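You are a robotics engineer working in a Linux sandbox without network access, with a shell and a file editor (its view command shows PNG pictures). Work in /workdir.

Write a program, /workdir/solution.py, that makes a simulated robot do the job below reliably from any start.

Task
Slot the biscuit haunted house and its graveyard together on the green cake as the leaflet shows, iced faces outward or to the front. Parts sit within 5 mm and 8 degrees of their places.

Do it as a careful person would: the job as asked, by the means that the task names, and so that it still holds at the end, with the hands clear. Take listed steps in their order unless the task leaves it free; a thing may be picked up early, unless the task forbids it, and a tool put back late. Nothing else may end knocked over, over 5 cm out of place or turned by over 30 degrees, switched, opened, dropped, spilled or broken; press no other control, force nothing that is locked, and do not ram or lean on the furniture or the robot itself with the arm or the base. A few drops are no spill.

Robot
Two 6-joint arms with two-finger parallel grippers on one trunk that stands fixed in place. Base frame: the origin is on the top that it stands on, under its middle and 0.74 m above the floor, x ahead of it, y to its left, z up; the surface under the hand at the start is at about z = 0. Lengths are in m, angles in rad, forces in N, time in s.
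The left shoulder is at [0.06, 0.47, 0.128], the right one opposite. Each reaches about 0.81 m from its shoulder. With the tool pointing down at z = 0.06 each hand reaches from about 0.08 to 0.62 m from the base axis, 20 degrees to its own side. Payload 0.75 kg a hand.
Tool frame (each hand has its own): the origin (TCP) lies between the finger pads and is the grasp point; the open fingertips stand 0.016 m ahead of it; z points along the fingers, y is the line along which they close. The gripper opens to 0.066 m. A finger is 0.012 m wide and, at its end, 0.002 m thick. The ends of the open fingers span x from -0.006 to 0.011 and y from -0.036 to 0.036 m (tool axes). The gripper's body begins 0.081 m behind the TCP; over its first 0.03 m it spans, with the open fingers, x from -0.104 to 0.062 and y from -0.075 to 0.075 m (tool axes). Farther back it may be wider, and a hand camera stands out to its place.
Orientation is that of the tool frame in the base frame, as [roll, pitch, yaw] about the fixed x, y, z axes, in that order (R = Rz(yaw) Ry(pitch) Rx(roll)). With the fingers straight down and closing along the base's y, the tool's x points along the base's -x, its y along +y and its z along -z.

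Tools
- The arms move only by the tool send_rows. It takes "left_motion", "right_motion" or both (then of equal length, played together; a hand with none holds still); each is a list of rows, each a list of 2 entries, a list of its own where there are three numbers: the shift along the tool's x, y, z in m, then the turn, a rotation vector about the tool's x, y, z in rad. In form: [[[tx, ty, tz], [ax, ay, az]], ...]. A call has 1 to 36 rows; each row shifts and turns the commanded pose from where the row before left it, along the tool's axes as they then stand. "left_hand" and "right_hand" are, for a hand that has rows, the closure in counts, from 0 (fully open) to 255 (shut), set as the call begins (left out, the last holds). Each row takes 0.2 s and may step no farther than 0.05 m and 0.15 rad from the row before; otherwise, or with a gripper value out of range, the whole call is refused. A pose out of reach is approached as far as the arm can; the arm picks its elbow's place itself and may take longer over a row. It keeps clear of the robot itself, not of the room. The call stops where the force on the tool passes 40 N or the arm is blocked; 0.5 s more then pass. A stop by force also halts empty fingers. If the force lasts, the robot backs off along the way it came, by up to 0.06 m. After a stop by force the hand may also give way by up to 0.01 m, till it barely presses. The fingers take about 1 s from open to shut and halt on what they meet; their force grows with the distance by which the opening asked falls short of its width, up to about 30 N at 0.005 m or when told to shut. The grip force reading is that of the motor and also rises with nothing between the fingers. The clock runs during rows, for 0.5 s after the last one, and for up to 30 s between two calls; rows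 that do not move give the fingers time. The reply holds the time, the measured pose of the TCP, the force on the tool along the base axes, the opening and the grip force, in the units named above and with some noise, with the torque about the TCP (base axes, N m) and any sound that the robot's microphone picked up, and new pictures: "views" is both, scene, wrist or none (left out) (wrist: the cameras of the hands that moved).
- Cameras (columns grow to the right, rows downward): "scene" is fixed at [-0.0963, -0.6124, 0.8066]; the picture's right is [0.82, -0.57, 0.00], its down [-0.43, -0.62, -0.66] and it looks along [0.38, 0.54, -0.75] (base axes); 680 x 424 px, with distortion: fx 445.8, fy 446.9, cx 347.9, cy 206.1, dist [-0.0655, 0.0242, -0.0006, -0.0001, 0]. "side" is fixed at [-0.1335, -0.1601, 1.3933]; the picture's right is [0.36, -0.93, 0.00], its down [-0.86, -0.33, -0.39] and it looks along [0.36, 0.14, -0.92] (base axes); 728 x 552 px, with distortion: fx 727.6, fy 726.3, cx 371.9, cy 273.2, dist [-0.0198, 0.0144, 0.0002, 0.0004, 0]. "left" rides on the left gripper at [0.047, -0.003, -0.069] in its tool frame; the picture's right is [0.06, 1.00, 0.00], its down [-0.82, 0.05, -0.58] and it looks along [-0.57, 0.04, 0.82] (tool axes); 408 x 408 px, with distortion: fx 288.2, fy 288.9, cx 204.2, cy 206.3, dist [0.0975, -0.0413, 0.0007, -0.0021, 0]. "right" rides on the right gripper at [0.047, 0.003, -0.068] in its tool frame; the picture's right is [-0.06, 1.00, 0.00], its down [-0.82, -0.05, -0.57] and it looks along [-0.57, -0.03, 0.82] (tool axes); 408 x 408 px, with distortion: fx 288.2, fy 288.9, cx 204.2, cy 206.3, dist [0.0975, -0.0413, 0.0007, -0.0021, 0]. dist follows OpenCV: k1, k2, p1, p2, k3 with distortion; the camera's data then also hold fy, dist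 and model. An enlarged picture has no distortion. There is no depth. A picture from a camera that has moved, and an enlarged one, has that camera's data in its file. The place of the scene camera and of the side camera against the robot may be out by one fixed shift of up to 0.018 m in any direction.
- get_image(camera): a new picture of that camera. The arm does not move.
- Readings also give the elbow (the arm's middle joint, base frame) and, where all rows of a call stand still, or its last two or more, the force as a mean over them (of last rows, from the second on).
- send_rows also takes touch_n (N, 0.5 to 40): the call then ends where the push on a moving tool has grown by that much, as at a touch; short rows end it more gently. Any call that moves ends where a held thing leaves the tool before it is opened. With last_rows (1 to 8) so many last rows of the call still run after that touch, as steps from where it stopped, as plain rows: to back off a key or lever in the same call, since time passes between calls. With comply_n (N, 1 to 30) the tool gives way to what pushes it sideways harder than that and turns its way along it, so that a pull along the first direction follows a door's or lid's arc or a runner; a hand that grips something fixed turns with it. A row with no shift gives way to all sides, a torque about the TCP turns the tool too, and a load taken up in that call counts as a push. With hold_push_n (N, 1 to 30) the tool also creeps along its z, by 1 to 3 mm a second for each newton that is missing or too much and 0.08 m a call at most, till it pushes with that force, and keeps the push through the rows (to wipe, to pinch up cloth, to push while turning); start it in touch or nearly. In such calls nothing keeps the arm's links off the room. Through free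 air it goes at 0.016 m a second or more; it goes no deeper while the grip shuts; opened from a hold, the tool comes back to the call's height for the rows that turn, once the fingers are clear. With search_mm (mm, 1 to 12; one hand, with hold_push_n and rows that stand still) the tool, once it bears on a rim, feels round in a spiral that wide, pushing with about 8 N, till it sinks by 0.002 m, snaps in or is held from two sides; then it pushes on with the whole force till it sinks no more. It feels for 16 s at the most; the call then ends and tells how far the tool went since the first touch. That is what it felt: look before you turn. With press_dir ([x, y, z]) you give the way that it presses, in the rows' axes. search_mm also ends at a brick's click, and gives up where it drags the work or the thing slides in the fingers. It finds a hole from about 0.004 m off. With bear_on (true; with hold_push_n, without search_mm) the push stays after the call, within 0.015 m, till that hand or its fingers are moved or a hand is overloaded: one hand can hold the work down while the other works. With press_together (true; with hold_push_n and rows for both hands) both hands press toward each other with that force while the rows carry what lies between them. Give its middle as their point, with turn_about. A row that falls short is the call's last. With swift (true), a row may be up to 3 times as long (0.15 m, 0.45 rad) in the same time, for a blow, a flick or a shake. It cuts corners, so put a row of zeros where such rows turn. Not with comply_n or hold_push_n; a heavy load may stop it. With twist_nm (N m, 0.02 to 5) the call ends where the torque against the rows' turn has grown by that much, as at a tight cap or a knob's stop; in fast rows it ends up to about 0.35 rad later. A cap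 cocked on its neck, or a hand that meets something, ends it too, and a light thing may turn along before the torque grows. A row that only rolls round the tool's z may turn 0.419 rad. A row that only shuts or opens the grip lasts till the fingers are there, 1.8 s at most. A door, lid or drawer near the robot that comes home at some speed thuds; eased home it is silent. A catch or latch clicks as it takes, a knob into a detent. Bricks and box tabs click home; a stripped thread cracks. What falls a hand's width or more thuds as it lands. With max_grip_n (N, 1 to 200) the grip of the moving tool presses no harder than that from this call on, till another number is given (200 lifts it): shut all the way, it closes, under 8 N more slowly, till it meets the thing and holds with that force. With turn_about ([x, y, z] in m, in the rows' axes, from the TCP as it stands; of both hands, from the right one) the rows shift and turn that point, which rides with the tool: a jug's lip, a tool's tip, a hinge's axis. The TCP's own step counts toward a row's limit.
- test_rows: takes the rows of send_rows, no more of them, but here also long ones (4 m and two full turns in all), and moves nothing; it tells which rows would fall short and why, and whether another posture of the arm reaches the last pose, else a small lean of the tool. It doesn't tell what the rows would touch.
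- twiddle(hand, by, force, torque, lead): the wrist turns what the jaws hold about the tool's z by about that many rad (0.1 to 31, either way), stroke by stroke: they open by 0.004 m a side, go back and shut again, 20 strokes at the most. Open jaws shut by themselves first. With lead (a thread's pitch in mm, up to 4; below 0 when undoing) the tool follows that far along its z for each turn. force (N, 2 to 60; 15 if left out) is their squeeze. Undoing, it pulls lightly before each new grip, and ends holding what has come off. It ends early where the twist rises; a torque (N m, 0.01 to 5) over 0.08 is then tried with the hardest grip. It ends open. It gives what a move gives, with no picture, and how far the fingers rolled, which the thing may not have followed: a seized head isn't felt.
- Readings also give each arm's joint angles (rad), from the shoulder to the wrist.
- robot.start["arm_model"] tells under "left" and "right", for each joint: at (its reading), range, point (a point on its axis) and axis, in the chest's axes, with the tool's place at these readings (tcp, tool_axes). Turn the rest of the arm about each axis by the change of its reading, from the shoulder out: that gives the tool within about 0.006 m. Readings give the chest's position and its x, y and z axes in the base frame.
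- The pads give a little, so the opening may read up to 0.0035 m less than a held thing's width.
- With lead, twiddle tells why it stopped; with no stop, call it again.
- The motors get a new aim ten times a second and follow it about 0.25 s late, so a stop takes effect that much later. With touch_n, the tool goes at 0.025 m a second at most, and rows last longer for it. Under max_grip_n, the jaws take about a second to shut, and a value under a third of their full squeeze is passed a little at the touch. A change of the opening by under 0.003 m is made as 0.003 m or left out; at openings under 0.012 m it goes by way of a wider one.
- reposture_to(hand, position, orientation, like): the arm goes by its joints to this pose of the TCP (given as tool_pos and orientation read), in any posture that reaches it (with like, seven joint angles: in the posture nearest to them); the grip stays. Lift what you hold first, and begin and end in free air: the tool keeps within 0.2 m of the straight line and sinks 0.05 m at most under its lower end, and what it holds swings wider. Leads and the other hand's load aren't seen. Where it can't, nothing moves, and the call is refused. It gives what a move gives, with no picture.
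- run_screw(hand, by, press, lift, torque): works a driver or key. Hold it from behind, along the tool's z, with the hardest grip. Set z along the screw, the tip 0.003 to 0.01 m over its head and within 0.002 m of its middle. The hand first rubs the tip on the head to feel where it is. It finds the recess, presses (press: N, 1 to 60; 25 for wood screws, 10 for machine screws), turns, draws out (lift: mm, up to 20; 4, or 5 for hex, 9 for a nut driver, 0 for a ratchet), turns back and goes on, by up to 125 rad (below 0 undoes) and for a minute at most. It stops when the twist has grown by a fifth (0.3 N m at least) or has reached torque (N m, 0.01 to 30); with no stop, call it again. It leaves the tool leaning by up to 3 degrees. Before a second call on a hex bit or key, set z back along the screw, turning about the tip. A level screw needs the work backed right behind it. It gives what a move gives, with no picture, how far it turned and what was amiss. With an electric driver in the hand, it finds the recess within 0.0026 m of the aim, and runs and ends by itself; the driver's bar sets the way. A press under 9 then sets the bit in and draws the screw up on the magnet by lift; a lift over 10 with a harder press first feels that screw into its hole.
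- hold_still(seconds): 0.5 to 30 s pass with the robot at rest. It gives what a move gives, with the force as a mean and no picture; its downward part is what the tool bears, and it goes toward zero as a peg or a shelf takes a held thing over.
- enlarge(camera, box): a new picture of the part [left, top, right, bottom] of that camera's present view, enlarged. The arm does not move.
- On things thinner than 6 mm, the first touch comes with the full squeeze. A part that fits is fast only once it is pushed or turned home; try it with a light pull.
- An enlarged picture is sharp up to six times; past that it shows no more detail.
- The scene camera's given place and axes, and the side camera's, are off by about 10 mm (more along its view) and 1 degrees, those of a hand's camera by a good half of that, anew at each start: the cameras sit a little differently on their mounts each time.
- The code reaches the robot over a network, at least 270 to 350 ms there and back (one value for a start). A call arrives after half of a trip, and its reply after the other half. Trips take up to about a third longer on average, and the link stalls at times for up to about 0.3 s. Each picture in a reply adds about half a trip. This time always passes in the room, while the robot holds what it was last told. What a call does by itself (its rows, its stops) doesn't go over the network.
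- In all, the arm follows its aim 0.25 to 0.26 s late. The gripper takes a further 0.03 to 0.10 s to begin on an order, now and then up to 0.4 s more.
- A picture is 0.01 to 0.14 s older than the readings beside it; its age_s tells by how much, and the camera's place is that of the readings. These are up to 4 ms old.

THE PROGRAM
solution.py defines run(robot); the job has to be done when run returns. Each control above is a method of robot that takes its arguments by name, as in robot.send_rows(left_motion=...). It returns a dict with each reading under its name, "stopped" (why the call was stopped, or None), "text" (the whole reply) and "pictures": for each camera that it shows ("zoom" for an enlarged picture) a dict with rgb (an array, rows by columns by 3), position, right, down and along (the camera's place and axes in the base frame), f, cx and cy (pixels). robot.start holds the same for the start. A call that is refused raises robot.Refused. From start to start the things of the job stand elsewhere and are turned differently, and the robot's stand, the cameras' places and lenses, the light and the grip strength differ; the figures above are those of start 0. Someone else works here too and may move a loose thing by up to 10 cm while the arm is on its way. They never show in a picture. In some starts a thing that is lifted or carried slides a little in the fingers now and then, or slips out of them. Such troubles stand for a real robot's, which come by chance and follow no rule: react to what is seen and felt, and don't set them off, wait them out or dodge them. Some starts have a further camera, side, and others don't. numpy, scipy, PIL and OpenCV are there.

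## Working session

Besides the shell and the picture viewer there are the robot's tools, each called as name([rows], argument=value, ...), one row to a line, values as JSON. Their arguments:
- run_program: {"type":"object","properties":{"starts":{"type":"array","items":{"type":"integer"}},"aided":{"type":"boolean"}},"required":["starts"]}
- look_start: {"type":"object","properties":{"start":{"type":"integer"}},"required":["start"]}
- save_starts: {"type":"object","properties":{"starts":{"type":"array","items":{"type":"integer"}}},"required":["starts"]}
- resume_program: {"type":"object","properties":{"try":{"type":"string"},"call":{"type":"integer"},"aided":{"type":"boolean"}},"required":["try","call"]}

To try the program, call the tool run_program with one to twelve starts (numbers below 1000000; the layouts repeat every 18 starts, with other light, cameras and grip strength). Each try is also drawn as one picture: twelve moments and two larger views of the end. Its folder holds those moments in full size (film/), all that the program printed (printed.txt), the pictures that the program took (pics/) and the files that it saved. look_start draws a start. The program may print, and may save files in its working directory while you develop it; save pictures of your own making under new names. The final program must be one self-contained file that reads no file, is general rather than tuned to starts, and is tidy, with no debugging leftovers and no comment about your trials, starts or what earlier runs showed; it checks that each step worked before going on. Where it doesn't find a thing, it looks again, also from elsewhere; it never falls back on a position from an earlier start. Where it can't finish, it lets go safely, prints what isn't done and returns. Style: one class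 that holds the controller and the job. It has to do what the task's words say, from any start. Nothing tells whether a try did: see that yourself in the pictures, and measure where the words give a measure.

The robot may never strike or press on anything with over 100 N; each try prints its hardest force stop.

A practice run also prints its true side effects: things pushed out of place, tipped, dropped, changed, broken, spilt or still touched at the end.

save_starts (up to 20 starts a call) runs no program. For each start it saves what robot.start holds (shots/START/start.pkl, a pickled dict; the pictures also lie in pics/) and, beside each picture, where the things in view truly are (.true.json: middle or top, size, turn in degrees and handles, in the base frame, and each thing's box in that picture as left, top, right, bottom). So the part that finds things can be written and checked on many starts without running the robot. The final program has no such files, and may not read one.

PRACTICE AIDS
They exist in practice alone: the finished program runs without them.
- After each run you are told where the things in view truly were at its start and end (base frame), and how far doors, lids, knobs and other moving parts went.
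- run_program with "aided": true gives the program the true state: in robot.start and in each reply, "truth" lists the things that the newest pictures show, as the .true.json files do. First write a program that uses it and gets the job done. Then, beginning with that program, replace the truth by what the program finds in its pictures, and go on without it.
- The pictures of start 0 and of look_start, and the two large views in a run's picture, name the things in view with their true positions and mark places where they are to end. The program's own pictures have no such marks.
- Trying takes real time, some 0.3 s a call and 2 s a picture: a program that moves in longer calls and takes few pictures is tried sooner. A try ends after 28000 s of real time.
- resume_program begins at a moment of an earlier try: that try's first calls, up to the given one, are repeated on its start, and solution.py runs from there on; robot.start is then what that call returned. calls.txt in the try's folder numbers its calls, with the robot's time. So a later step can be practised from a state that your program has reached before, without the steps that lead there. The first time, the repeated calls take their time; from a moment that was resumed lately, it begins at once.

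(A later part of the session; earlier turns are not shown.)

```bash
cd /workdir/dev; cat src/q_steps.py
```

```text
    # ------------------------------------------------------------ handling a part

    def outline_points(self, part, T):
        return apply(T, part.shape.marks)

    def close_on_round(self, arm, part):
        """Shuts the fingers gently on the pumpkin. If the other hand holds it off their middle,
        one finger meets it first; the other hand then has to give way."""
        self.ask_fingers(arm, 36 * MM)
        for force in (GENTLE_GRIP, 6, 6):
            self.ask_fingers(arm, 0, force)
            self.send(arm, [arm.aim] * 6)
            self.note("closed", part.kind, force, arm.gap * 1e3, arm.squeeze)
            if 20 * MM < arm.gap < 28.5 * MM:
                return self.ask_fingers(arm, 0, GENTLE_GRIP)
            if self.holder(part):
                self.ask_fingers(self.holder(part), 0, 1)
        raise RuntimeError("the fingers did not close on it")

    def ready_fingers(self, arm, part):
        """Opens the fingers for a part. They move by whole millimetres, and the fraction that is
        left over has to be about that of the run-up. It changes with a stroke from wide open or,
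        less freely, with one to under ten. It is read at several openings, as readings are coarse."""
        solids = self.surroundings() + self.loaded_body(self.other(arm))
        roomy = self.room(arm, arm.joints[None], solids, WIDE_OPEN)[0] > 4 * MM
        run_up, within = (RUN_UP, 0.16) if roomy else (RUN_UP - 0.15 * MM, 0.3)
        for _ in range(0 if part.shape.round else 16):
            turns = 0
            for gap, slack in ((14.5, 0.18), (18.5, 0.09), (21.5, 0)):
                self.ask_fingers(arm, gap * MM)
                turns += np.exp(2j * math.pi * (arm.gap - run_up) / MM)
                if abs(np.angle(turns)) > 2 * math.pi * (within + slack):
                    break
            else:
                self.note("phase", _, run_up * 1e3 + np.angle(turns) / 2 / math.pi, roomy)
                return
            self.ask_fingers(arm, WIDE_OPEN if roomy else 8.2 * MM, GENTLE_GRIP)
        self.set_fingers(arm, self.opening(part))

    def close_on(self, arm, part):
        """Pinches a biscuit lightly. Fingers that meet it at speed dent it, so they are first set to
        a narrow run-up, from which one short, slow stroke ends just on it."""
        enough = SURE_GRIP + 60 * part.shape.area
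        for attempt in range(3):
            if attempt:
                self.ready_fingers(arm, part)
            self.ask_fingers(arm, RUN_UP)
            self.note("run-up", arm.gap * 1e3)
            self.ask_fingers(arm, arm.gap - PINCH_STROKE, GENTLE_GRIP)
            self.send(arm, [arm.aim] * 2, max_grip_n=200)
            self.note("closed", part.kind, arm.gap * 1e3, arm.squeeze)
            giver = self.holder(part)
            if arm.squeeze >= enough - 0.2 * attempt or (giver and giver.squeeze < min(arm.squeeze, 1)):
                return
        raise RuntimeError("the fingers did not close on it")

    def check_grip(self, arm, views, spread, afresh=False):
        """Measures how the load lies in the fingers, within a spread in the tool's axes; gives how
        far that was off. Afresh, it is expected to lie flat between them."""
        part, tool = arm.load, self.tool(arm)
        before = tool @ invert(arm.grip)
        if part.shape.round:
            spread = (2, 1, 2, 8, 12, 8) if afresh else (1, 0.5, 1, 3, 3, 3)
        prior = tool @ invert(squared(arm.grip)) if afresh and not part.shape.round else None
        fit = self.fit_part(part, views, before, spread, tool @ pose(PINCH), prior)
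        if (fit.count < 25 and afresh) or (fit.count > 8 and fit.support < 0.4):
            raise RuntimeError("it is not to be seen in the fingers")
        arm.grip = invert(fit.pose) @ tool
        self.note("grip", arm.squeeze, untwist(invert(pose(PINCH)) @ invert(arm.grip) @ squared(arm.grip) @ pose(PINCH))[[1, 3, 5]] * (1e3, 1 / DEG, 1 / DEG))
        return length(self.outline_points(part, fit.pose) - self.outline_points(part, before)).max()

    def pinch(self, arm, part, grip):
        """Goes in from the drawn-back pose and shuts the fingers lightly on the part."""
        at = self.where(part)
        goal, start = at @ grip, drawn_back(at @ grip, way_out(part.shape, grip))
        self.settle(arm, start, pose(PINCH), (3, 2, 4, 25, 25, 25), 3)
        arm.way_back = start
        if arm.gap < 18 * MM:
            near = drawn_back(start, -10 * MM)
            self.slide(arm, near)
            self.settle(arm, near, pose(PINCH), (2, 1, 1.5, 15, 20, 15), 5)
        self.slide(arm, goal)
        self.settle(arm, goal, pose(PINCH), (1.3, 0.6, 1.3, 15, 20, 15), 6)
        grip = invert(at) @ self.tool(arm)
        if part.shape.round:
            self.close_on_round(arm, part)
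            return grip
        self.close_on(arm, part)
        return squared(grip)

    def let_go(self, arm):
        """Opens the fingers and draws them off the part."""
        part = arm.load
        part.pose, arm.way_back = self.where(part), drawn_back(self.tool(arm), way_out(part.shape, arm.grip))
        arm.load = None
        self.set_fingers(arm, self.opening(part, True))
        self.go_back(arm)

    def go_back(self, arm):
        goal, arm.way_back = arm.way_back, None
        self.slide(arm, goal)

    def take(self, arm, part, grip):
        """Picks a part up, after a last look from close by."""
        self.ready_fingers(arm, part)
        self.travel(arm, self.joints(arm, drawn_back(part.pose @ grip, way_out(part.shape, grip))))
        view = self.look(arm)
        there = not part.rack or self.fit_rack(part.rack, view, self.racks[part.rack], 0.38, part)
        spread = (1.5, 1.5, 1.5, 2, 1, 2) if part.shape.round else (0.7, 0.5, 1.0, 3, 1, 0.5)
        fit = self.fit_part(part, [view], part.pose, spread)
        if fit.support < 0.4 or not there:
            if part.rack:
                self.find_rack(part.rack)
            else:
                part.last, part.pose = part.pose, None
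            raise RuntimeError("it is not where it was")
        part.pose = fit.pose
        arm.grip, arm.load = self.pinch(arm, part, grip), part
        T, rack, part.rack, arm.way_back = self.tool(arm), part.rack, None, None
        try:
            self.slide(arm, shifted(T, 20 * MM * Z), step=6 * MM)
            self.slide(arm, shifted(T, 50 * MM * Z))
        except Slipped:
            self.let_go(arm)
            part.pose, part.rack = fit.pose, rack
            raise
        self.note("lifted", arm.gap * 1e3, arm.squeeze)

    def hand_over(self, giver, meeting, grip):
        """Passes the load to the other hand, which takes it with this grip."""
        part, taker = giver.load, self.other(giver)
        self.travel(giver, self.joints(giver, meeting @ giver.grip))
        points = self.outline_points(part, self.where(part))
        views = self.two_looks(taker, [points], self.loaded_body(giver), self.face(part, meeting), steep=(0, 60))
        self.check_grip(giver, views, (3, 1.5, 3, 3, 10, 1), afresh=True)
        goal, gap = self.where(part) @ grip, self.opening(part)
        if not np.isfinite(self.strain(taker, [goal[None]], [0], gap, self.body(giver, gap=gap), 0)[0]):
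            raise RuntimeError("the hands would meet")
        self.ready_fingers(taker, part)
        self.travel(taker, self.joints(taker, drawn_back(goal, way_out(part.shape, grip))), make_room=False)
        taker.grip = self.pinch(taker, part, grip)
        taker.load, taker.way_back = part, None
        self.let_go(giver)

    def face(self, part, T):
        return None if part.shape.round else T[:3, 2]

    def post_watcher(self, arm, place, goal):
        """Measures the load and what will carry it, and leaves the free hand where it sees the load
        go into its place. Gives the points to watch."""
        part = arm.load
        mouth = self.above(arm, place, goal, place.mouth + 3 * MM)
        tools = [mouth @ arm.grip, goal @ place.release @ arm.grip]
        tools.append(drawn_back(tools[-1], way_out(part.shape, arm.grip)))
        later = [(part.shape, mouth)] + [s for T in tools for s in self.body(arm, self.joints(arm, T), self.opening(part))]
        edges = apply(self.cake, CAKE.edges[:, :3])
        nearby = edges[np.argsort(length(edges - goal[:3, 3]))[:120:6]] + 2 * MM * Z
        points = [self.outline_points(part, mouth), nearby, self.outline_points(part, self.where(part))]
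        views = self.two_looks(self.other(arm), points, self.body(arm), self.face(part, goal), later)
        if all([self.true_up(view).astray for view in views]):
            self.follow_cake(self.other(arm))
            raise RuntimeError("the cake is not where it was")
        for carrier in self.parts:
            if carrier.kind in place.on:
                meant = self.cake @ carrier.place.poses[0]
                carrier.pose = self.fit_part(carrier, views, carrier.pose, (0.3, 0.3, 0.3, 0.7, 0.3, 0.2), prior=meant).pose
        self.check_grip(arm, views, (3, 0.5, 3, 3, 10, 0.7), afresh=True)
        return np.vstack([points[0], nearby, self.outline_points(part, goal)])

    def lower(self, arm, place, goal, around):
        """Lowers the load into its place, while the other hand's camera watches round some points.
        The last millimetres before it engages are left to the shoulder, which moves most surely."""
        part = arm.load

        def at(lift):
            return self.above(arm, place, goal, lift) @ arm.grip

        def bring(lift, within, step=8 * MM):
            self.slide(arm, at(lift), step=step)
            self.settle(arm, at(lift), invert(arm.grip), within)

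        def height():
            return (self.where(part) - goal @ place.release)[2, 3]

        def engaged():
            return height() + abs(self.where(part)[2, 0]) * part.shape.foot < place.mouth - 2.7 * MM

        def shifting():
            view = self.true_up(self.look(self.other(arm), around))
            return self.check_grip(arm, [view], (2, 0.25, 2, 0.5, 3, 0.3)) > 1.5 * MM

        arm.way_back = at(place.clear)
        bring(place.clear, (2, 4, 2, 20, 20, 20))
        if place.skew:
            self.slide(arm, at(place.mouth + 8 * MM))
            shifting()
            bring(place.mouth + 8 * MM, (0.6, 1.5, 0.9, 15, 20, 8))
        for _ in range(3):
            self.slide(arm, at(place.mouth + 4 * MM), step=6 * MM)
            if not shifting():
                break
        foot = invert(arm.grip)
        entry = self.joints(arm, at(place.mouth - 1.5 * MM))
        rise = np.eye(6)[1] / jacobian(entry + arm.errors[:6], foot[:3, 3])[2, 1]
        self.settle(arm, self.tool(arm, entry + 3.7 * MM * rise), foot, (0.4, 0.9, 0.4, 10, 8, 8))
        for depth in (5.5 * MM, 7 * MM):
            drop = place.mouth - depth - height()
            self.follow(arm, [arm.joints + t * drop * rise for t in eased(4)])
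            blocked = shifting()
            self.note("found", untwist(invert(goal @ place.release) @ self.where(part)) * 1e3)
            if blocked or engaged():
                break
        if not engaged():
            raise RuntimeError("it does not go in")
        for _ in range(3 + int(place.mouth / 0.02)):
            straight = part.shape.round or apart(self.where(part), goal @ place.release)[1] < 2 * DEG
            if straight and height() < 2.5 * MM:
                break
            bring(max(height() - 0.022, 1 * MM), (1.0, 1.0, 1.0, 15, 15, 15), 5 * MM)
            shifting()
            self.note("found", untwist(invert(goal @ place.release) @ self.where(part)) * 1e3)
        if not engaged():
            raise RuntimeError("it does not go in")

    def put(self, arm, place, choice):
        """Sets the load in its place, lets go, and checks that it sits there. One that slips out
        of the fingers just over its place may well have dropped into it."""
        part, goal, watcher = arm.load, self.goals(place)[choice], self.other(arm)
        self.travel(arm, self.joints(arm, self.above(arm, place, goal, place.clear) @ arm.grip))
        around = self.post_watcher(arm, place, goal)
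        goal = self.goals(place)[choice]
        if not np.isfinite(self.putting_cost(arm, part, place, goal, arm.grip[None], [0], -1.5 * MM)[0]):
            raise RuntimeError("it has shifted in the fingers")
        try:
            self.lower(arm, place, goal, around)
        except Slipped:
            if apart(self.where(part), goal)[0] > place.mouth + 10 * MM:
                raise
        self.let_go(arm)
        if not self.sits(part, goal, [self.look(watcher, around)]):
            part.last, part.pose = goal, None
            raise RuntimeError("it does not seem to sit right")

    def sits(self, part, goal, views):
        """Measures a part that has been let go; whether it is at its goal and not stuck above it."""
        views = [self.true_up(view) for view in views]
        fit = self.fit_part(part, views, goal, (1.5, 2, 0.5, 2, 1, 2))
        if fit.support < 0.6:
            stuck = self.fit_part(part, views, shifted(goal, 9 * MM * Z), (1.5, 3, 0.7, 3, 1, 4))
            fit = stuck if stuck.support > fit.support + 0.1 else fit
        off, askew = apart(fit.pose, goal, part.shape.centre)
        self.note("PLACED", part.kind, fit.support, untwist(invert(goal) @ fit.pose) * np.repeat([1e3, 1 / DEG], 3))
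        part.pose = fit.pose if fit.support > 0.45 else None
        return fit.support > 0.45 and off < 3.5 * MM and askew < 5 * DEG

    def look_for(self, part, place):
        """Looks for a lost part, first at its place from two sides; whether it sits there."""
        goal = min(self.goals(place), key=lambda T: apart(T, part.last)[1])
        arm = min(self.arms, key=lambda arm: length(arm.shoulder - goal[:3, 3]) + self.random.uniform(0, 0.3))
        part.pose = goal
        try:
            self.park(self.other(arm))
            views = self.two_looks(arm, [self.outline_points(part, goal)], self.body(self.other(arm)), self.face(part, goal))
        finally:
            part.pose = None
        if self.sits(part, goal, views):
            return True
        if part.shape.round:
            part.pose = None
            self.find_pumpkin(part)
        if part.pose is None:
            raise RuntimeError("it is nowhere to be seen")
        return False

    def set_down(self, arm):
        """Lays a load that cannot be placed on a free spot of the table, as flat as the hand allows."""
        shape, count = arm.load.shape, 4000
        T = pose(self.random.uniform((0.1, -0.5, 0), (0.5, 0.5, 0), (count, 3)), Rotation.random(count, self.random).as_matrix())
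        balls = moved_balls(T, shape.balls)
        T[:, 2, 3] = 4 * MM - (balls[..., 2] - balls[..., 3]).min(axis=1)
        cost = np.where(room_of(moved_balls(T, shape.balls), self.things()) > 0.03, 100 * apply(T, shape.centre)[:, 2], np.inf)
        low = T @ arm.grip
        stages = [low, shifted(low, 0.05 * Z), drawn_back(low, way_out(shape, arm.grip))]
        cost = self.strain(arm, stages, cost, self.opening(arm.load), self.surroundings())
        if not np.isfinite(cost.min()):
            raise RuntimeError("there is no room to lay it down")
        self.travel(arm, self.joints(arm, stages[1][cost.argmin()]))
        self.slide(arm, low[cost.argmin()], step=6 * MM)
        part = arm.load
        self.let_go(arm)
        part.last, part.pose = part.pose, None

    def draw_rack(self, arm, by):
        """Slides an arm's rack away from the robot, by the rim behind the gable's empty slot."""
        gap, before = 22.5 * MM, self.racks[arm.name]
        grips = pose(RACK_RIM) @ spin(Z, np.array([90, -90]) * DEG) @ spin(Y, math.pi) @ pose(-PINCH)
        stages = [shifted(before @ grips, way) for way in (0.05 * Z, 0.015 * Z + by * X)]
        cost = self.strain(arm, stages, np.zeros(2), gap, self.surroundings())
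        if not np.isfinite(cost.min()):
            raise RuntimeError("its rack cannot be drawn away")
        self.set_fingers(arm, gap)
        self.travel(arm, self.joints(arm, stages[0][cost.argmin()]))
        if self.fit_rack(arm.name, self.look(arm), before, 0.38):
            goal = self.racks[arm.name] @ grips[cost.argmin()]
            arm.way_back = shifted(goal, 0.05 * Z)
            for lift in (11 * MM, 0):
                self.slide(arm, shifted(goal, lift * Z))
                self.settle(arm, shifted(goal, lift * Z), pose(PINCH), (3, 0.8, 1, 30, 30, 30), 4)
            self.ask_fingers(arm, 12 * MM, 15)
            self.send(arm, [arm.aim] * 3)
            self.note("rim", arm.gap * 1e3, arm.squeeze)
            if arm.gap > 14 * MM and arm.squeeze > 5:
                self.drawn.add(arm.name)
                arm.way_back = shifted(arm.way_back, by * X)
                self.slide(arm, shifted(self.tool(arm), by * X), step=6 * MM)
            self.ask_fingers(arm, gap)
            self.go_back(arm)
        self.find_rack(arm.name)
        self.note("drawn", untwist(invert(before) @ self.racks[arm.name]) * 1e3)
        if arm.name not in self.drawn:
            raise RuntimeError("its rack was not gripped")

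    # ------------------------------------------------------------ the job

    def make_way(self, kind):
        """Draws a rack off, once, if parts of this kind stand in it too near to the arm's base."""
        for arm in self.arms:
            near = min([length((part.pose[:3, 3] - arm.shoulder)[:2]) for part in self.parts
                        if part.kind == kind and part.rack == arm.name], default=np.inf)
            if near < CRAMPED and arm.name not in self.drawn and not arm.load:
                self.draw_rack(arm, min(CRAMPED + 15 * MM - near, 28 * MM))

    def recover(self):
        """After trouble: notes what has left the fingers, and backs out of tight spots."""
        for arm in self.arms:
            if arm.load and not self.feel_load(arm):
                arm.load.last, arm.load.pose, arm.load = self.where(arm.load), None, None
            if arm.way_back is not None:
                if not arm.load:
                    self.set_fingers(arm, max(arm.gap, 22 * MM))
                self.go_back(arm)

    def carry(self, part, place):
        """Takes a part from wherever it is to a place."""
        if part.pose is None and self.look_for(part, place):
            return
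        for _ in range(4):
            plan = self.best_plan(part, place)
            self.note("plan", part.kind, plan.cost, *([plan.arm.name, "handover" if plan.meeting is not None else "", apply(plan.grip, PINCH) * 1e3, plan.grip[:3, 2]] if np.isfinite(plan.cost) else []))
            if not np.isfinite(plan.cost):
                break
            if not self.holder(part):
                self.take(plan.arm, part, plan.grip)
            if plan.meeting is None:
                return self.put(plan.arm, place, plan.goal)
            self.hand_over(plan.arm, plan.meeting, plan.second)
        raise RuntimeError("no grip takes it there")

    def fill(self, place):
        """Brings a part of the right kind to a place, trying again after trouble; whether it did."""
        part = None
        for attempt in range(12):
            try:
                self.recover()
                if attempt < 3:
                    self.make_way(place.kind)
                if part is None or part.rack:
                    part = self.choose(place)
                self.carry(part, place)
                part.place = place
                return True
            except RuntimeError as trouble:
                self.note("TROUBLE", place.kind, trouble)
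                self.tell(f"{place.kind}: {trouble}")
        return False

    def choose(self, place):
        """The part for a place that leaves the easiest ways for the others of its kind."""
        spare = [part for part in self.parts if part.kind == place.kind and not part.place]
        if len(spare) == 1:
            return spare[0]
        places = [place] + [later for later in LEAFLET if later.kind == place.kind and later is not place][1 - len(spare):]
        costs = np.array([[self.plan(part, later).cost for part in spare] for later in places])
        self.note("choose", costs.round(1).tolist())
        costs = np.vstack([np.minimum(costs[0], 1000), np.minimum(costs[1:], 25)])
        return spare[linear_sum_assignment(costs + self.random.uniform(0, 1, costs.shape))[1][0]]

    def prepare(self):
        """Calibrates the arms and finds the things of the job."""
        self.learn_arms()
        for side in SEATS:
            self.find_rack(side)
        pumpkin = self.parts[-1]
        pumpkin.last = self.racks["right"] @ pose(RACK.middle)
        self.find_pumpkin(pumpkin)
        for arm in self.arms:
            self.hone(arm)
        for side in SEATS:
            self.find_rack(side)

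    def free_hands(self):
        """Lets go of everything safely and takes both arms away from the work."""
        for arm in self.arms * 3:
            try:
                self.recover()
                if arm.load:
                    self.set_down(arm)
                self.park(arm)
            except RuntimeError as trouble:
                self.tell(f"clearing the {arm.name} hand: {trouble}")

    def build(self):
        """Does the job in the leaflet's order and tells what is left undone."""
        try:
            self.prepare()
            for place in LEAFLET:
                self.note("=====", place.kind)
                if not self.fill(place):
                    break
        except RuntimeError as trouble:
            print(f"cannot begin: {trouble}")
        self.free_hands()
        undone = [part.kind for part in self.parts if not part.place]
        print("Not in place: " + ", ".join(undone) if undone else "The house and its graveyard are built.")
```

```bash
cd /workdir/dev; grep -n "=====\|TROUBLE" ../runs/063_start152/log.txt | head -40; cat lg.sh
```

```text
122:162 ===== plain gable
159:213 ===== house front
196:258 ===== side wall
238:307 ===== side wall
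271:348 TROUBLE side wall it does not go in
303:382 ===== bat
346:436 ===== roof
400:519 ===== roof
440:567 ===== split tree
452:596 TROUBLE split tree it has slipped out of the fingers
468:630 TROUBLE split tree the fingers did not close on it
484:677 TROUBLE split tree the fingers did not close on it
500:711 TROUBLE split tree the fingers did not close on it
516:743 TROUBLE split tree the fingers did not close on it
528:762 TROUBLE split tree it is not where it was
544:794 TROUBLE split tree the fingers did not close on it
553:807 TROUBLE split tree it is not where it was
562:821 TROUBLE split tree it is not where it was
571:833 TROUBLE split tree it is not where it was
587:861 TROUBLE split tree the fingers did not close on it
596:873 TROUBLE split tree it is not where it was
#!/bin/bash
# lg.sh RUN from to : compact log
f=$(ls -d /workdir/runs/$1*)/log.txt
awk -v a=${2:-0} -v b=${3:-99999} '$1+0>=a && $1+0<=b || $1!~/^[0-9]+$/' $f | awk '/ closed /{printf "%s/%s/%s ", $(NF-2),$(NF-1),$NF; c=1; next} {if(c){print ""; c=0}; print}' | sed 's/np.float64//g; s/np.int64//g; s/  */ /g' | cut -c1-300
```

```bash
cd /workdir/dev; cat src/m_motion.py
```

```text
class Slipped(RuntimeError):
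    """The load has left the fingers."""


class Builder:
    """Controls both arms and builds the house. A step that fails raises RuntimeError."""

    def __init__(self, robot):
        self.robot = robot
        self.random = np.random.default_rng(0)
        self.arms = self.left, self.right = [self.new_arm(name) for name in ("left", "right")]
        self.cake, self.scene, self.sightings = None, None, []
        self.racks, self.drawn, self.told = {}, set(), set()
        self.parts = [Record(kind=kind, shape=SHAPES[kind], rack=side, seat=standing(x, y, 6), pose=None, place=None)
                      for side, seats in SEATS.items() for kind, x, y in seats]
        self.parts.append(Record(kind="pumpkin", shape=SHAPES["pumpkin"], rack=None, pose=None, place=None))

    def tell(self, news):
        if news not in self.told:
            self.told.add(news)
            print(news)

    # ------------------------------------------------------------ arms: state

    def new_arm(self, name):
        """An arm's state. Its errors are the joints' offsets, the camera's and the base's;
        its grip is the tool's pose in the frame of the part that it holds, its load. Barred are
        the postures that the robot has declined."""
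        start = self.robot.start
        shoulder = np.add(start["chest position"], start["arm_model"][name]["point"][1])
        side = np.sign(shoulder[1])
        arm = Record(name=name, side=side, shoulder=shoulder, errors=np.zeros(17), load=None, grip=None,
                     way_back=None, barred=[],
                     signs=np.array([-side, 1, 1, -side, 1, -side]), lens=make_view(start["pictures"][name]))
        self.read(arm, start)
        arm.aim = arm.joints + give(arm.joints)[0]
        arm.mount = invert(shifted(chain(arm.joints)[0], shoulder)) @ arm.lens.pose
        return arm

    def read(self, arm, reply):
        """Takes the joint angles from a reply, sharpened by the finer reading of the tool."""
        q = np.delete(reply[arm.name + "_joint angles"], 2) * arm.signs
        T = shifted(chain(q)[0], arm.shoulder)
        R = Rotation.from_euler("xyz", reply[arm.name + "_orientation"]).as_matrix()
        miss = np.r_[reply[arm.name + "_tool_pos"] - T[:3, 3], turn_vector(R @ T[:3, :3].T)]
        J, weight = jacobian(q), np.repeat([50.0, 0.4], 3)
        arm.joints = q + np.linalg.solve(J.T @ (weight[:, None] * J) + np.eye(6), J.T @ (weight * miss))
        arm.gap, arm.squeeze = reply[arm.name + "_finger_gap"], reply[arm.name + "_grasp_force"]

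    def other(self, arm):
        return self.right if arm is self.left else self.left

    def base(self, arm):
        return pose(arm.shoulder) @ twist(np.r_[arm.errors[12:], 0])

    def frames(self, arm, q):
        """Where the upper arm, the forearm and the tool truly are at these joint readings."""
        return [self.base(arm) @ F for F in frames(q + arm.errors[:6])]

    def tool(self, arm, q=None):
        return self.frames(arm, arm.joints if q is None else q)[2]

    def mount(self, arm):
        return arm.mount @ twist(arm.errors[6:12])

    def joints(self, arm, T):
        """The joint readings at which the tool is truly at this pose."""
        return joints_for(invert(self.base(arm)) @ T) - arm.errors[:6]

    def holder(self, part):
        return next((arm for arm in self.arms if arm.load is part), None)

    def where(self, part):
        arm = self.holder(part)
        return self.tool(arm) @ invert(arm.grip) if arm else part.pose

    # ------------------------------------------------------------ arms: moving

    def feel_load(self, *arms):
        """Whether one of these hands holds something. A low reading is taken again, as it is noisy."""
        for _ in range(4):
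            if max(arm.squeeze for arm in arms) > 0.4:
                return True
            reply = self.robot.hold_still(seconds=0.5)
            for arm in self.arms:
                self.read(arm, reply)
        return False

    def declined(self, arm, aims):
        """Asks the robot, before anything moves, which of these joint angles it cannot go through."""
        aims = aims[::-1][::1 + len(aims) // 36][::-1]
        reply = self.robot.test_rows(**{arm.name + "_motion": rows_through([arm.aim] + aims)})
        short = re.search(r"fall short: row (\d+)", reply["text"])
        self.note("barred", arm.name, aims[int(short[1]) - 1], reply["text"][28:110]) if short else 0
        return aims[int(short[1]) - 1] if short else None

    def send(self, arm, aims, alarms=15, **options):
        """Sends rows that lead the arm's aim through these joint angles. A light pinch can be
        taken for a lost one; the rows then go on, as long as the fingers still feel their load."""
        steps = [arm.aim]
        for aim in aims:
            far, turned = apart(frames(steps[-1])[2], frames(aim)[2])
            count = 2 + int(max(far / 0.046, turned / 0.138, abs(aim - steps[-1]).max() / 0.16))
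            steps += list(np.linspace(steps[-1], aim, count)[1:])
        rows = rows_through(steps)
        for first in range(0, len(rows), 36):
            try:
                reply = self.robot.send_rows(**{arm.name + "_motion": rows[first:first + 36]}, **options)
            except self.robot.Refused as refusal:
                raise RuntimeError(f"the {arm.name} arm refused: {refusal}") from refusal
            for each in self.arms:
                self.read(each, reply)
            stop = reply["stopped"] or ("out of reach" if "out of reach" in reply["text"] else "")
            arm.aim = arm.joints if reply["stopped"] else steps[min(first + 36, len(rows))]
            self.note("stop", arm.name, stop[:60], [(each.gap * 1e3, each.squeeze) for each in self.arms]) if stop else 0
            if any(each.load for each in self.arms) and not self.feel_load(*self.arms):
                raise Slipped("it has slipped out of the fingers")
            row = re.search(r"row (\d+).*left the tool", stop)
            if row and alarms:
                return self.send(arm, steps[first + int(row[1]):] + steps[-1:], alarms - 1)
            if stop:
                raise RuntimeError(f"the {arm.name} arm stopped: {stop}")

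    def follow(self, arm, path, **options):
        """Moves through joint angles, leading each joint by its sag and friction, then lets the
        aim rest where the joints hold still. What is missed corrects the reckoned aim."""
        aims, way, before = [], np.zeros(6), arm.joints
        for q in path:
            sag, friction = give(q)
            way = np.where(abs(q - before) > 1e-5, np.sign(q - before), way)
            aims.append(q + sag + way * friction)
            before = q
        declined = self.declined(arm, aims) if len(path) > 4 else None
        if declined is not None:
            arm.barred.append(declined)
            raise RuntimeError(f"the {arm.name} arm cannot reach there")
        self.send(arm, aims + [aims[-1]] * 2 + [path[-1] + sag], **options)
        arm.aim = arm.aim - 0.6 * (path[-1] - arm.joints)

    def slide(self, arm, *goals, step=0.015):
        """Moves the tool in straight lines through some poses."""
        path, start = [], self.tool(arm)
        for goal in goals:
            far, turned = apart(start, goal)
            count = 1 + int(1.8 * max(far / step, turned / (6 * step)))
            path += [self.joints(arm, blend(start, goal, t)) for t in eased(count)]
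            start = goal
        if abs(np.diff([arm.joints] + path, axis=0)).max() > 0.5:
            raise RuntimeError(f"the {arm.name} arm cannot go straight there")
        needed = abs(path - arm.joints).max(axis=0) > 0.0015
        self.follow(arm, np.where(needed, path, arm.joints))

    def settle(self, arm, goal, frame, within, tries=8):
        """Nudges the fewest joints, again and again, till a frame that rides with the tool is at
        its goal within so many mm along, and mrad about, its axes."""
        scale = np.array(within) * MM
        for attempt in range(tries + 1):
            F = self.tool(arm) @ frame
            miss = untwist(invert(F) @ goal @ frame) / scale
            if abs(miss).max() < 1 + 0.1 * attempt or attempt == tries:
                self.note("settled", arm.name, attempt, miss * within)
                return
            J = np.kron(np.eye(2), F[:3, :3].T) @ jacobian(arm.joints + arm.errors[:6], frame[:3, 3]) / scale[:, None]
            A = J * JOINT_SETS[:, None]
            nudges = np.linalg.solve(A.swapaxes(1, 2) @ A + 400 * np.eye(6), (miss @ A)[..., None])[..., 0]
            risk = JOINT_SETS @ (((J * NUDGE_NOISE) ** 2).sum(axis=0) + 1e-3)
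            self.follow(arm, [arm.joints + nudges[np.argmin(length(miss - nudges @ J.T) ** 2 + risk)]])

    def ask_fingers(self, arm, gap, force=200):
        self.send(arm, [arm.aim], max_grip_n=force, **{arm.name + "_hand": int(round(255 * (1 - gap / WIDE_OPEN)))})

    def set_fingers(self, arm, gap):
        if abs(gap - arm.gap) > 3 * MM:
            self.ask_fingers(arm, gap)

    # ------------------------------------------------------------ arms: keeping clear

    def things(self, *without):
        """The solids of the job that no hand holds."""
        solids = [(CAKE, self.cake)] + [(RACK, T) for T in self.racks.values()]
        return solids + [(part.shape, part.pose) for part in self.parts if part.pose is not None
                         and not self.holder(part) and not any(part is other for other in without)]

    def surroundings(self, *without):
        """All that stands still. Till a rack is found, its whole side is kept clear of."""
        solids = self.things(*without) + [(shape, self.scene @ T) for shape, T in ROOM] + POLE
        return solids + [(RACK_ZONES[side], self.scene) for side in SEATS if side not in self.racks]

    def body(self, arm, q=None, gap=None):
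        """The solids of an arm, now or at these joint readings."""
        upper, fore, tool = self.frames(arm, arm.joints if q is None else q)
        return ([(b, upper) for b in UPPER_BLOCKS] + [(b, fore) for b in FOREARM_BLOCKS]
                + hand_solids(tool, arm.gap if gap is None else gap))

    def loaded_body(self, arm):
        return self.body(arm) + ([(arm.load.shape, self.where(arm.load))] if arm.load else [])

    def base_room(self, arm, q, balls):
        """How far the hand is from the arm's base, which the robot guards by the joints' readings.
        Round a posture that it has declined, the room counts as smaller."""
        postures = np.vstack([q] + arm.barred)
        hand = moved_balls(frames(postures)[2], balls)
        turret = moved_balls(spin(Z, -postures[:, 0]) @ frames(postures)[2], balls)
        room, declined = np.split(np.minimum(room_of(hand, PEDESTAL), room_of(turret, TURRET)), [len(q)])
        likeness = np.exp(-(length((q[:, None] - postures[len(q):]) * JOINT_TRAVEL) / 0.04) ** 2)
        return room - (likeness * (np.maximum(declined, 0) + 1 * MM)).max(axis=1, initial=0)

    def room(self, arm, q, solids, gap=None):
        """For a stack of joint readings, how far the arm is from the solids and from itself.
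        Without a gap, the hand is as it is now, with its load."""
        upper, fore, tool = self.frames(arm, q)
        load = [moved_balls(invert(arm.grip), arm.load.shape.balls)] if gap is None and arm.load else []
        balls, guarded = [np.vstack([hand(arm.gap if gap is None else gap)] + load) for hand in (hand_balls, guard_balls)]
        links = np.hstack([moved_balls(upper, UPPER_BALLS), moved_balls(fore, FOREARM_BALLS)])
        return np.min([
            room_of(moved_balls(tool, balls), solids, 0.02), room_of(links, solids, 0.02),
            room_of(moved_balls(invert(upper) @ tool, balls), [(b, HERE) for b in UPPER_BLOCKS], 0.02),
            room_of(moved_balls(invert(fore) @ tool, JUTTING_BALLS), [(FOREARM_BLOCKS[1], HERE)], 0.02) + 5 * MM,
            self.base_room(arm, q, guarded) + 2 * MM], axis=0)

    def strain(self, arm, stages, cost, gap, solids, least=2 * MM):
        """Adds to the costs of some choices what the postures and the tight spots of their tool
        poses cost, stage by stage; infinite where one is out of reach or too near something."""
        cost, q = np.array(cost, float), np.zeros((len(stages), len(cost), 6))
        spare, room = np.full((2, len(cost)), 1.0)
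        left = np.flatnonzero(np.isfinite(cost))
        for k, poses in enumerate(stages):
            q[k, left] = self.joints(arm, poses[left])
            spare[left] = np.minimum(spare[left], spare_travel(q[k, left]))
            left = left[(spare[left] > 0.03 * (least > 0)) & (abs(q[k, left] - q[0, left]).max(axis=1) < 1.2)]
        for k in range(len(stages)):
            room[left] = np.minimum(room[left], self.room(arm, q[k, left], solids, gap))
            left = left[room[left] > least]
        total = np.full(len(cost), np.inf)
        total[left] = (cost + short_of(spare, 0.4, 0.25) + short_of(room, least + 7 * MM, 3 * MM))[left]
        return total

    def route(self, arm, goal, margin, steady):
        """Corners of a free way to some joint angles, or None. Next to its ends the way may be
        as tight as they are. On a steady way the load does not swing."""
        solids = self.surroundings() + self.loaded_body(self.other(arm))
        nodes = np.array([arm.joints, goal])
        tight = self.room(arm, nodes, solids) - 1.5 * MM
        steady = steady and arm.load is not None and arm.load.shape.area > 0.003

        def turning(q):
            return swing(arm.load.shape, self.tool(arm, q) @ invert(arm.grip), arm.grip)

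        def free(q):
            away = length((q[:, None] - nodes[:2]) * JOINT_TRAVEL)
            clear = self.room(arm, q, solids) > np.minimum((tight + 0.12 * away).min(axis=1), margin)
            return clear & (turning(q) < max(turning(nodes[:2]).max(), 1) + 0.3) if steady else clear

        known = {}
        for spread in (0, 0.03, 0.06, 0.1, 0.15, 0.2):
            if spread:
                share = np.clip(self.random.uniform(-0.3, 1.3, (250, 1)), 0, 1)
                q = arm.joints + share * (goal - arm.joints) + self.random.normal(0, 2 * spread, (250, 6)) * (0, 0, 0, 1, 1, 1)
                tools = shifted(self.tool(arm, q), self.random.normal(spread * Z, 0.7 * spread, (250, 3)))
                if steady:
                    T = tools @ invert(arm.grip)
                    tools = pose(T[:, :3, 3], about(Z, yaw_of(T) + 90 * DEG)) @ UPRIGHT @ arm.grip
                q = self.joints(arm, tools)
                q = q[spare_travel(q) > 0.05]
                nodes = np.vstack([nodes, q[free(q)][:16]])
            ways = length((nodes[:, None] - nodes) * JOINT_TRAVEL)
            while True:
                costs = ways + 0.03
                for pair, is_free in known.items():
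                    costs[pair] *= is_free
                totals, before = dijkstra(costs, indices=0, return_predecessors=True)
                if not np.isfinite(totals[1]):
                    break
                corners = [1]
                while corners[0]:
                    corners.insert(0, before[corners[0]])
                for a, b in zip(corners, corners[1:]):
                    if (a, b) not in known:
                        known[a, b] = free(np.linspace(nodes[a], nodes[b], 3 + int(ways[a, b] / 0.008))).all()
                    if not known[a, b]:
                        break
                else:
                    return nodes[corners]
        return None

    def travel(self, arm, goal, make_room=True):
        """Moves to joint angles by a free way; the other arm makes room if it has to."""
        other = self.other(arm)
        crowded = make_room and self.room(arm, goal[None], self.loaded_body(other))[0] < 12 * MM
        corners = None if crowded else self.route(arm, goal, 14 * MM, True)
        if corners is None and make_room:
            self.park(other)
            corners = self.route(arm, goal, 14 * MM, True)
        if corners is None:
            corners = self.route(arm, goal, 6 * MM, False)
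        if corners is None:
            raise RuntimeError(f"the {arm.name} arm has no free way")
        self.note("travel", arm.name, (self.tool(arm, corners[1:])[:, :3, 3] * 1e3).round().astype(int).tolist())
        path = []
        for start, end in zip(corners, corners[1:]):
            count = 2 + int(1.8 * max(length((end - start) * JOINT_TRAVEL) / 0.04, abs(end - start).max() / 0.14))
            path += [start + (end - start) * t for t in eased(count)]
        self.follow(arm, path)

    def park(self, arm):
        """Takes the arm to its own side, clear of the work."""
        height = 0.33 if arm.load else 0.26
        T = pose((0.35, arm.side * 0.36, height), about(Y, 165 * DEG))
        if apart(T, self.tool(arm))[0] > 0.02:
            self.travel(arm, self.joints(arm, T), make_room=False)
```

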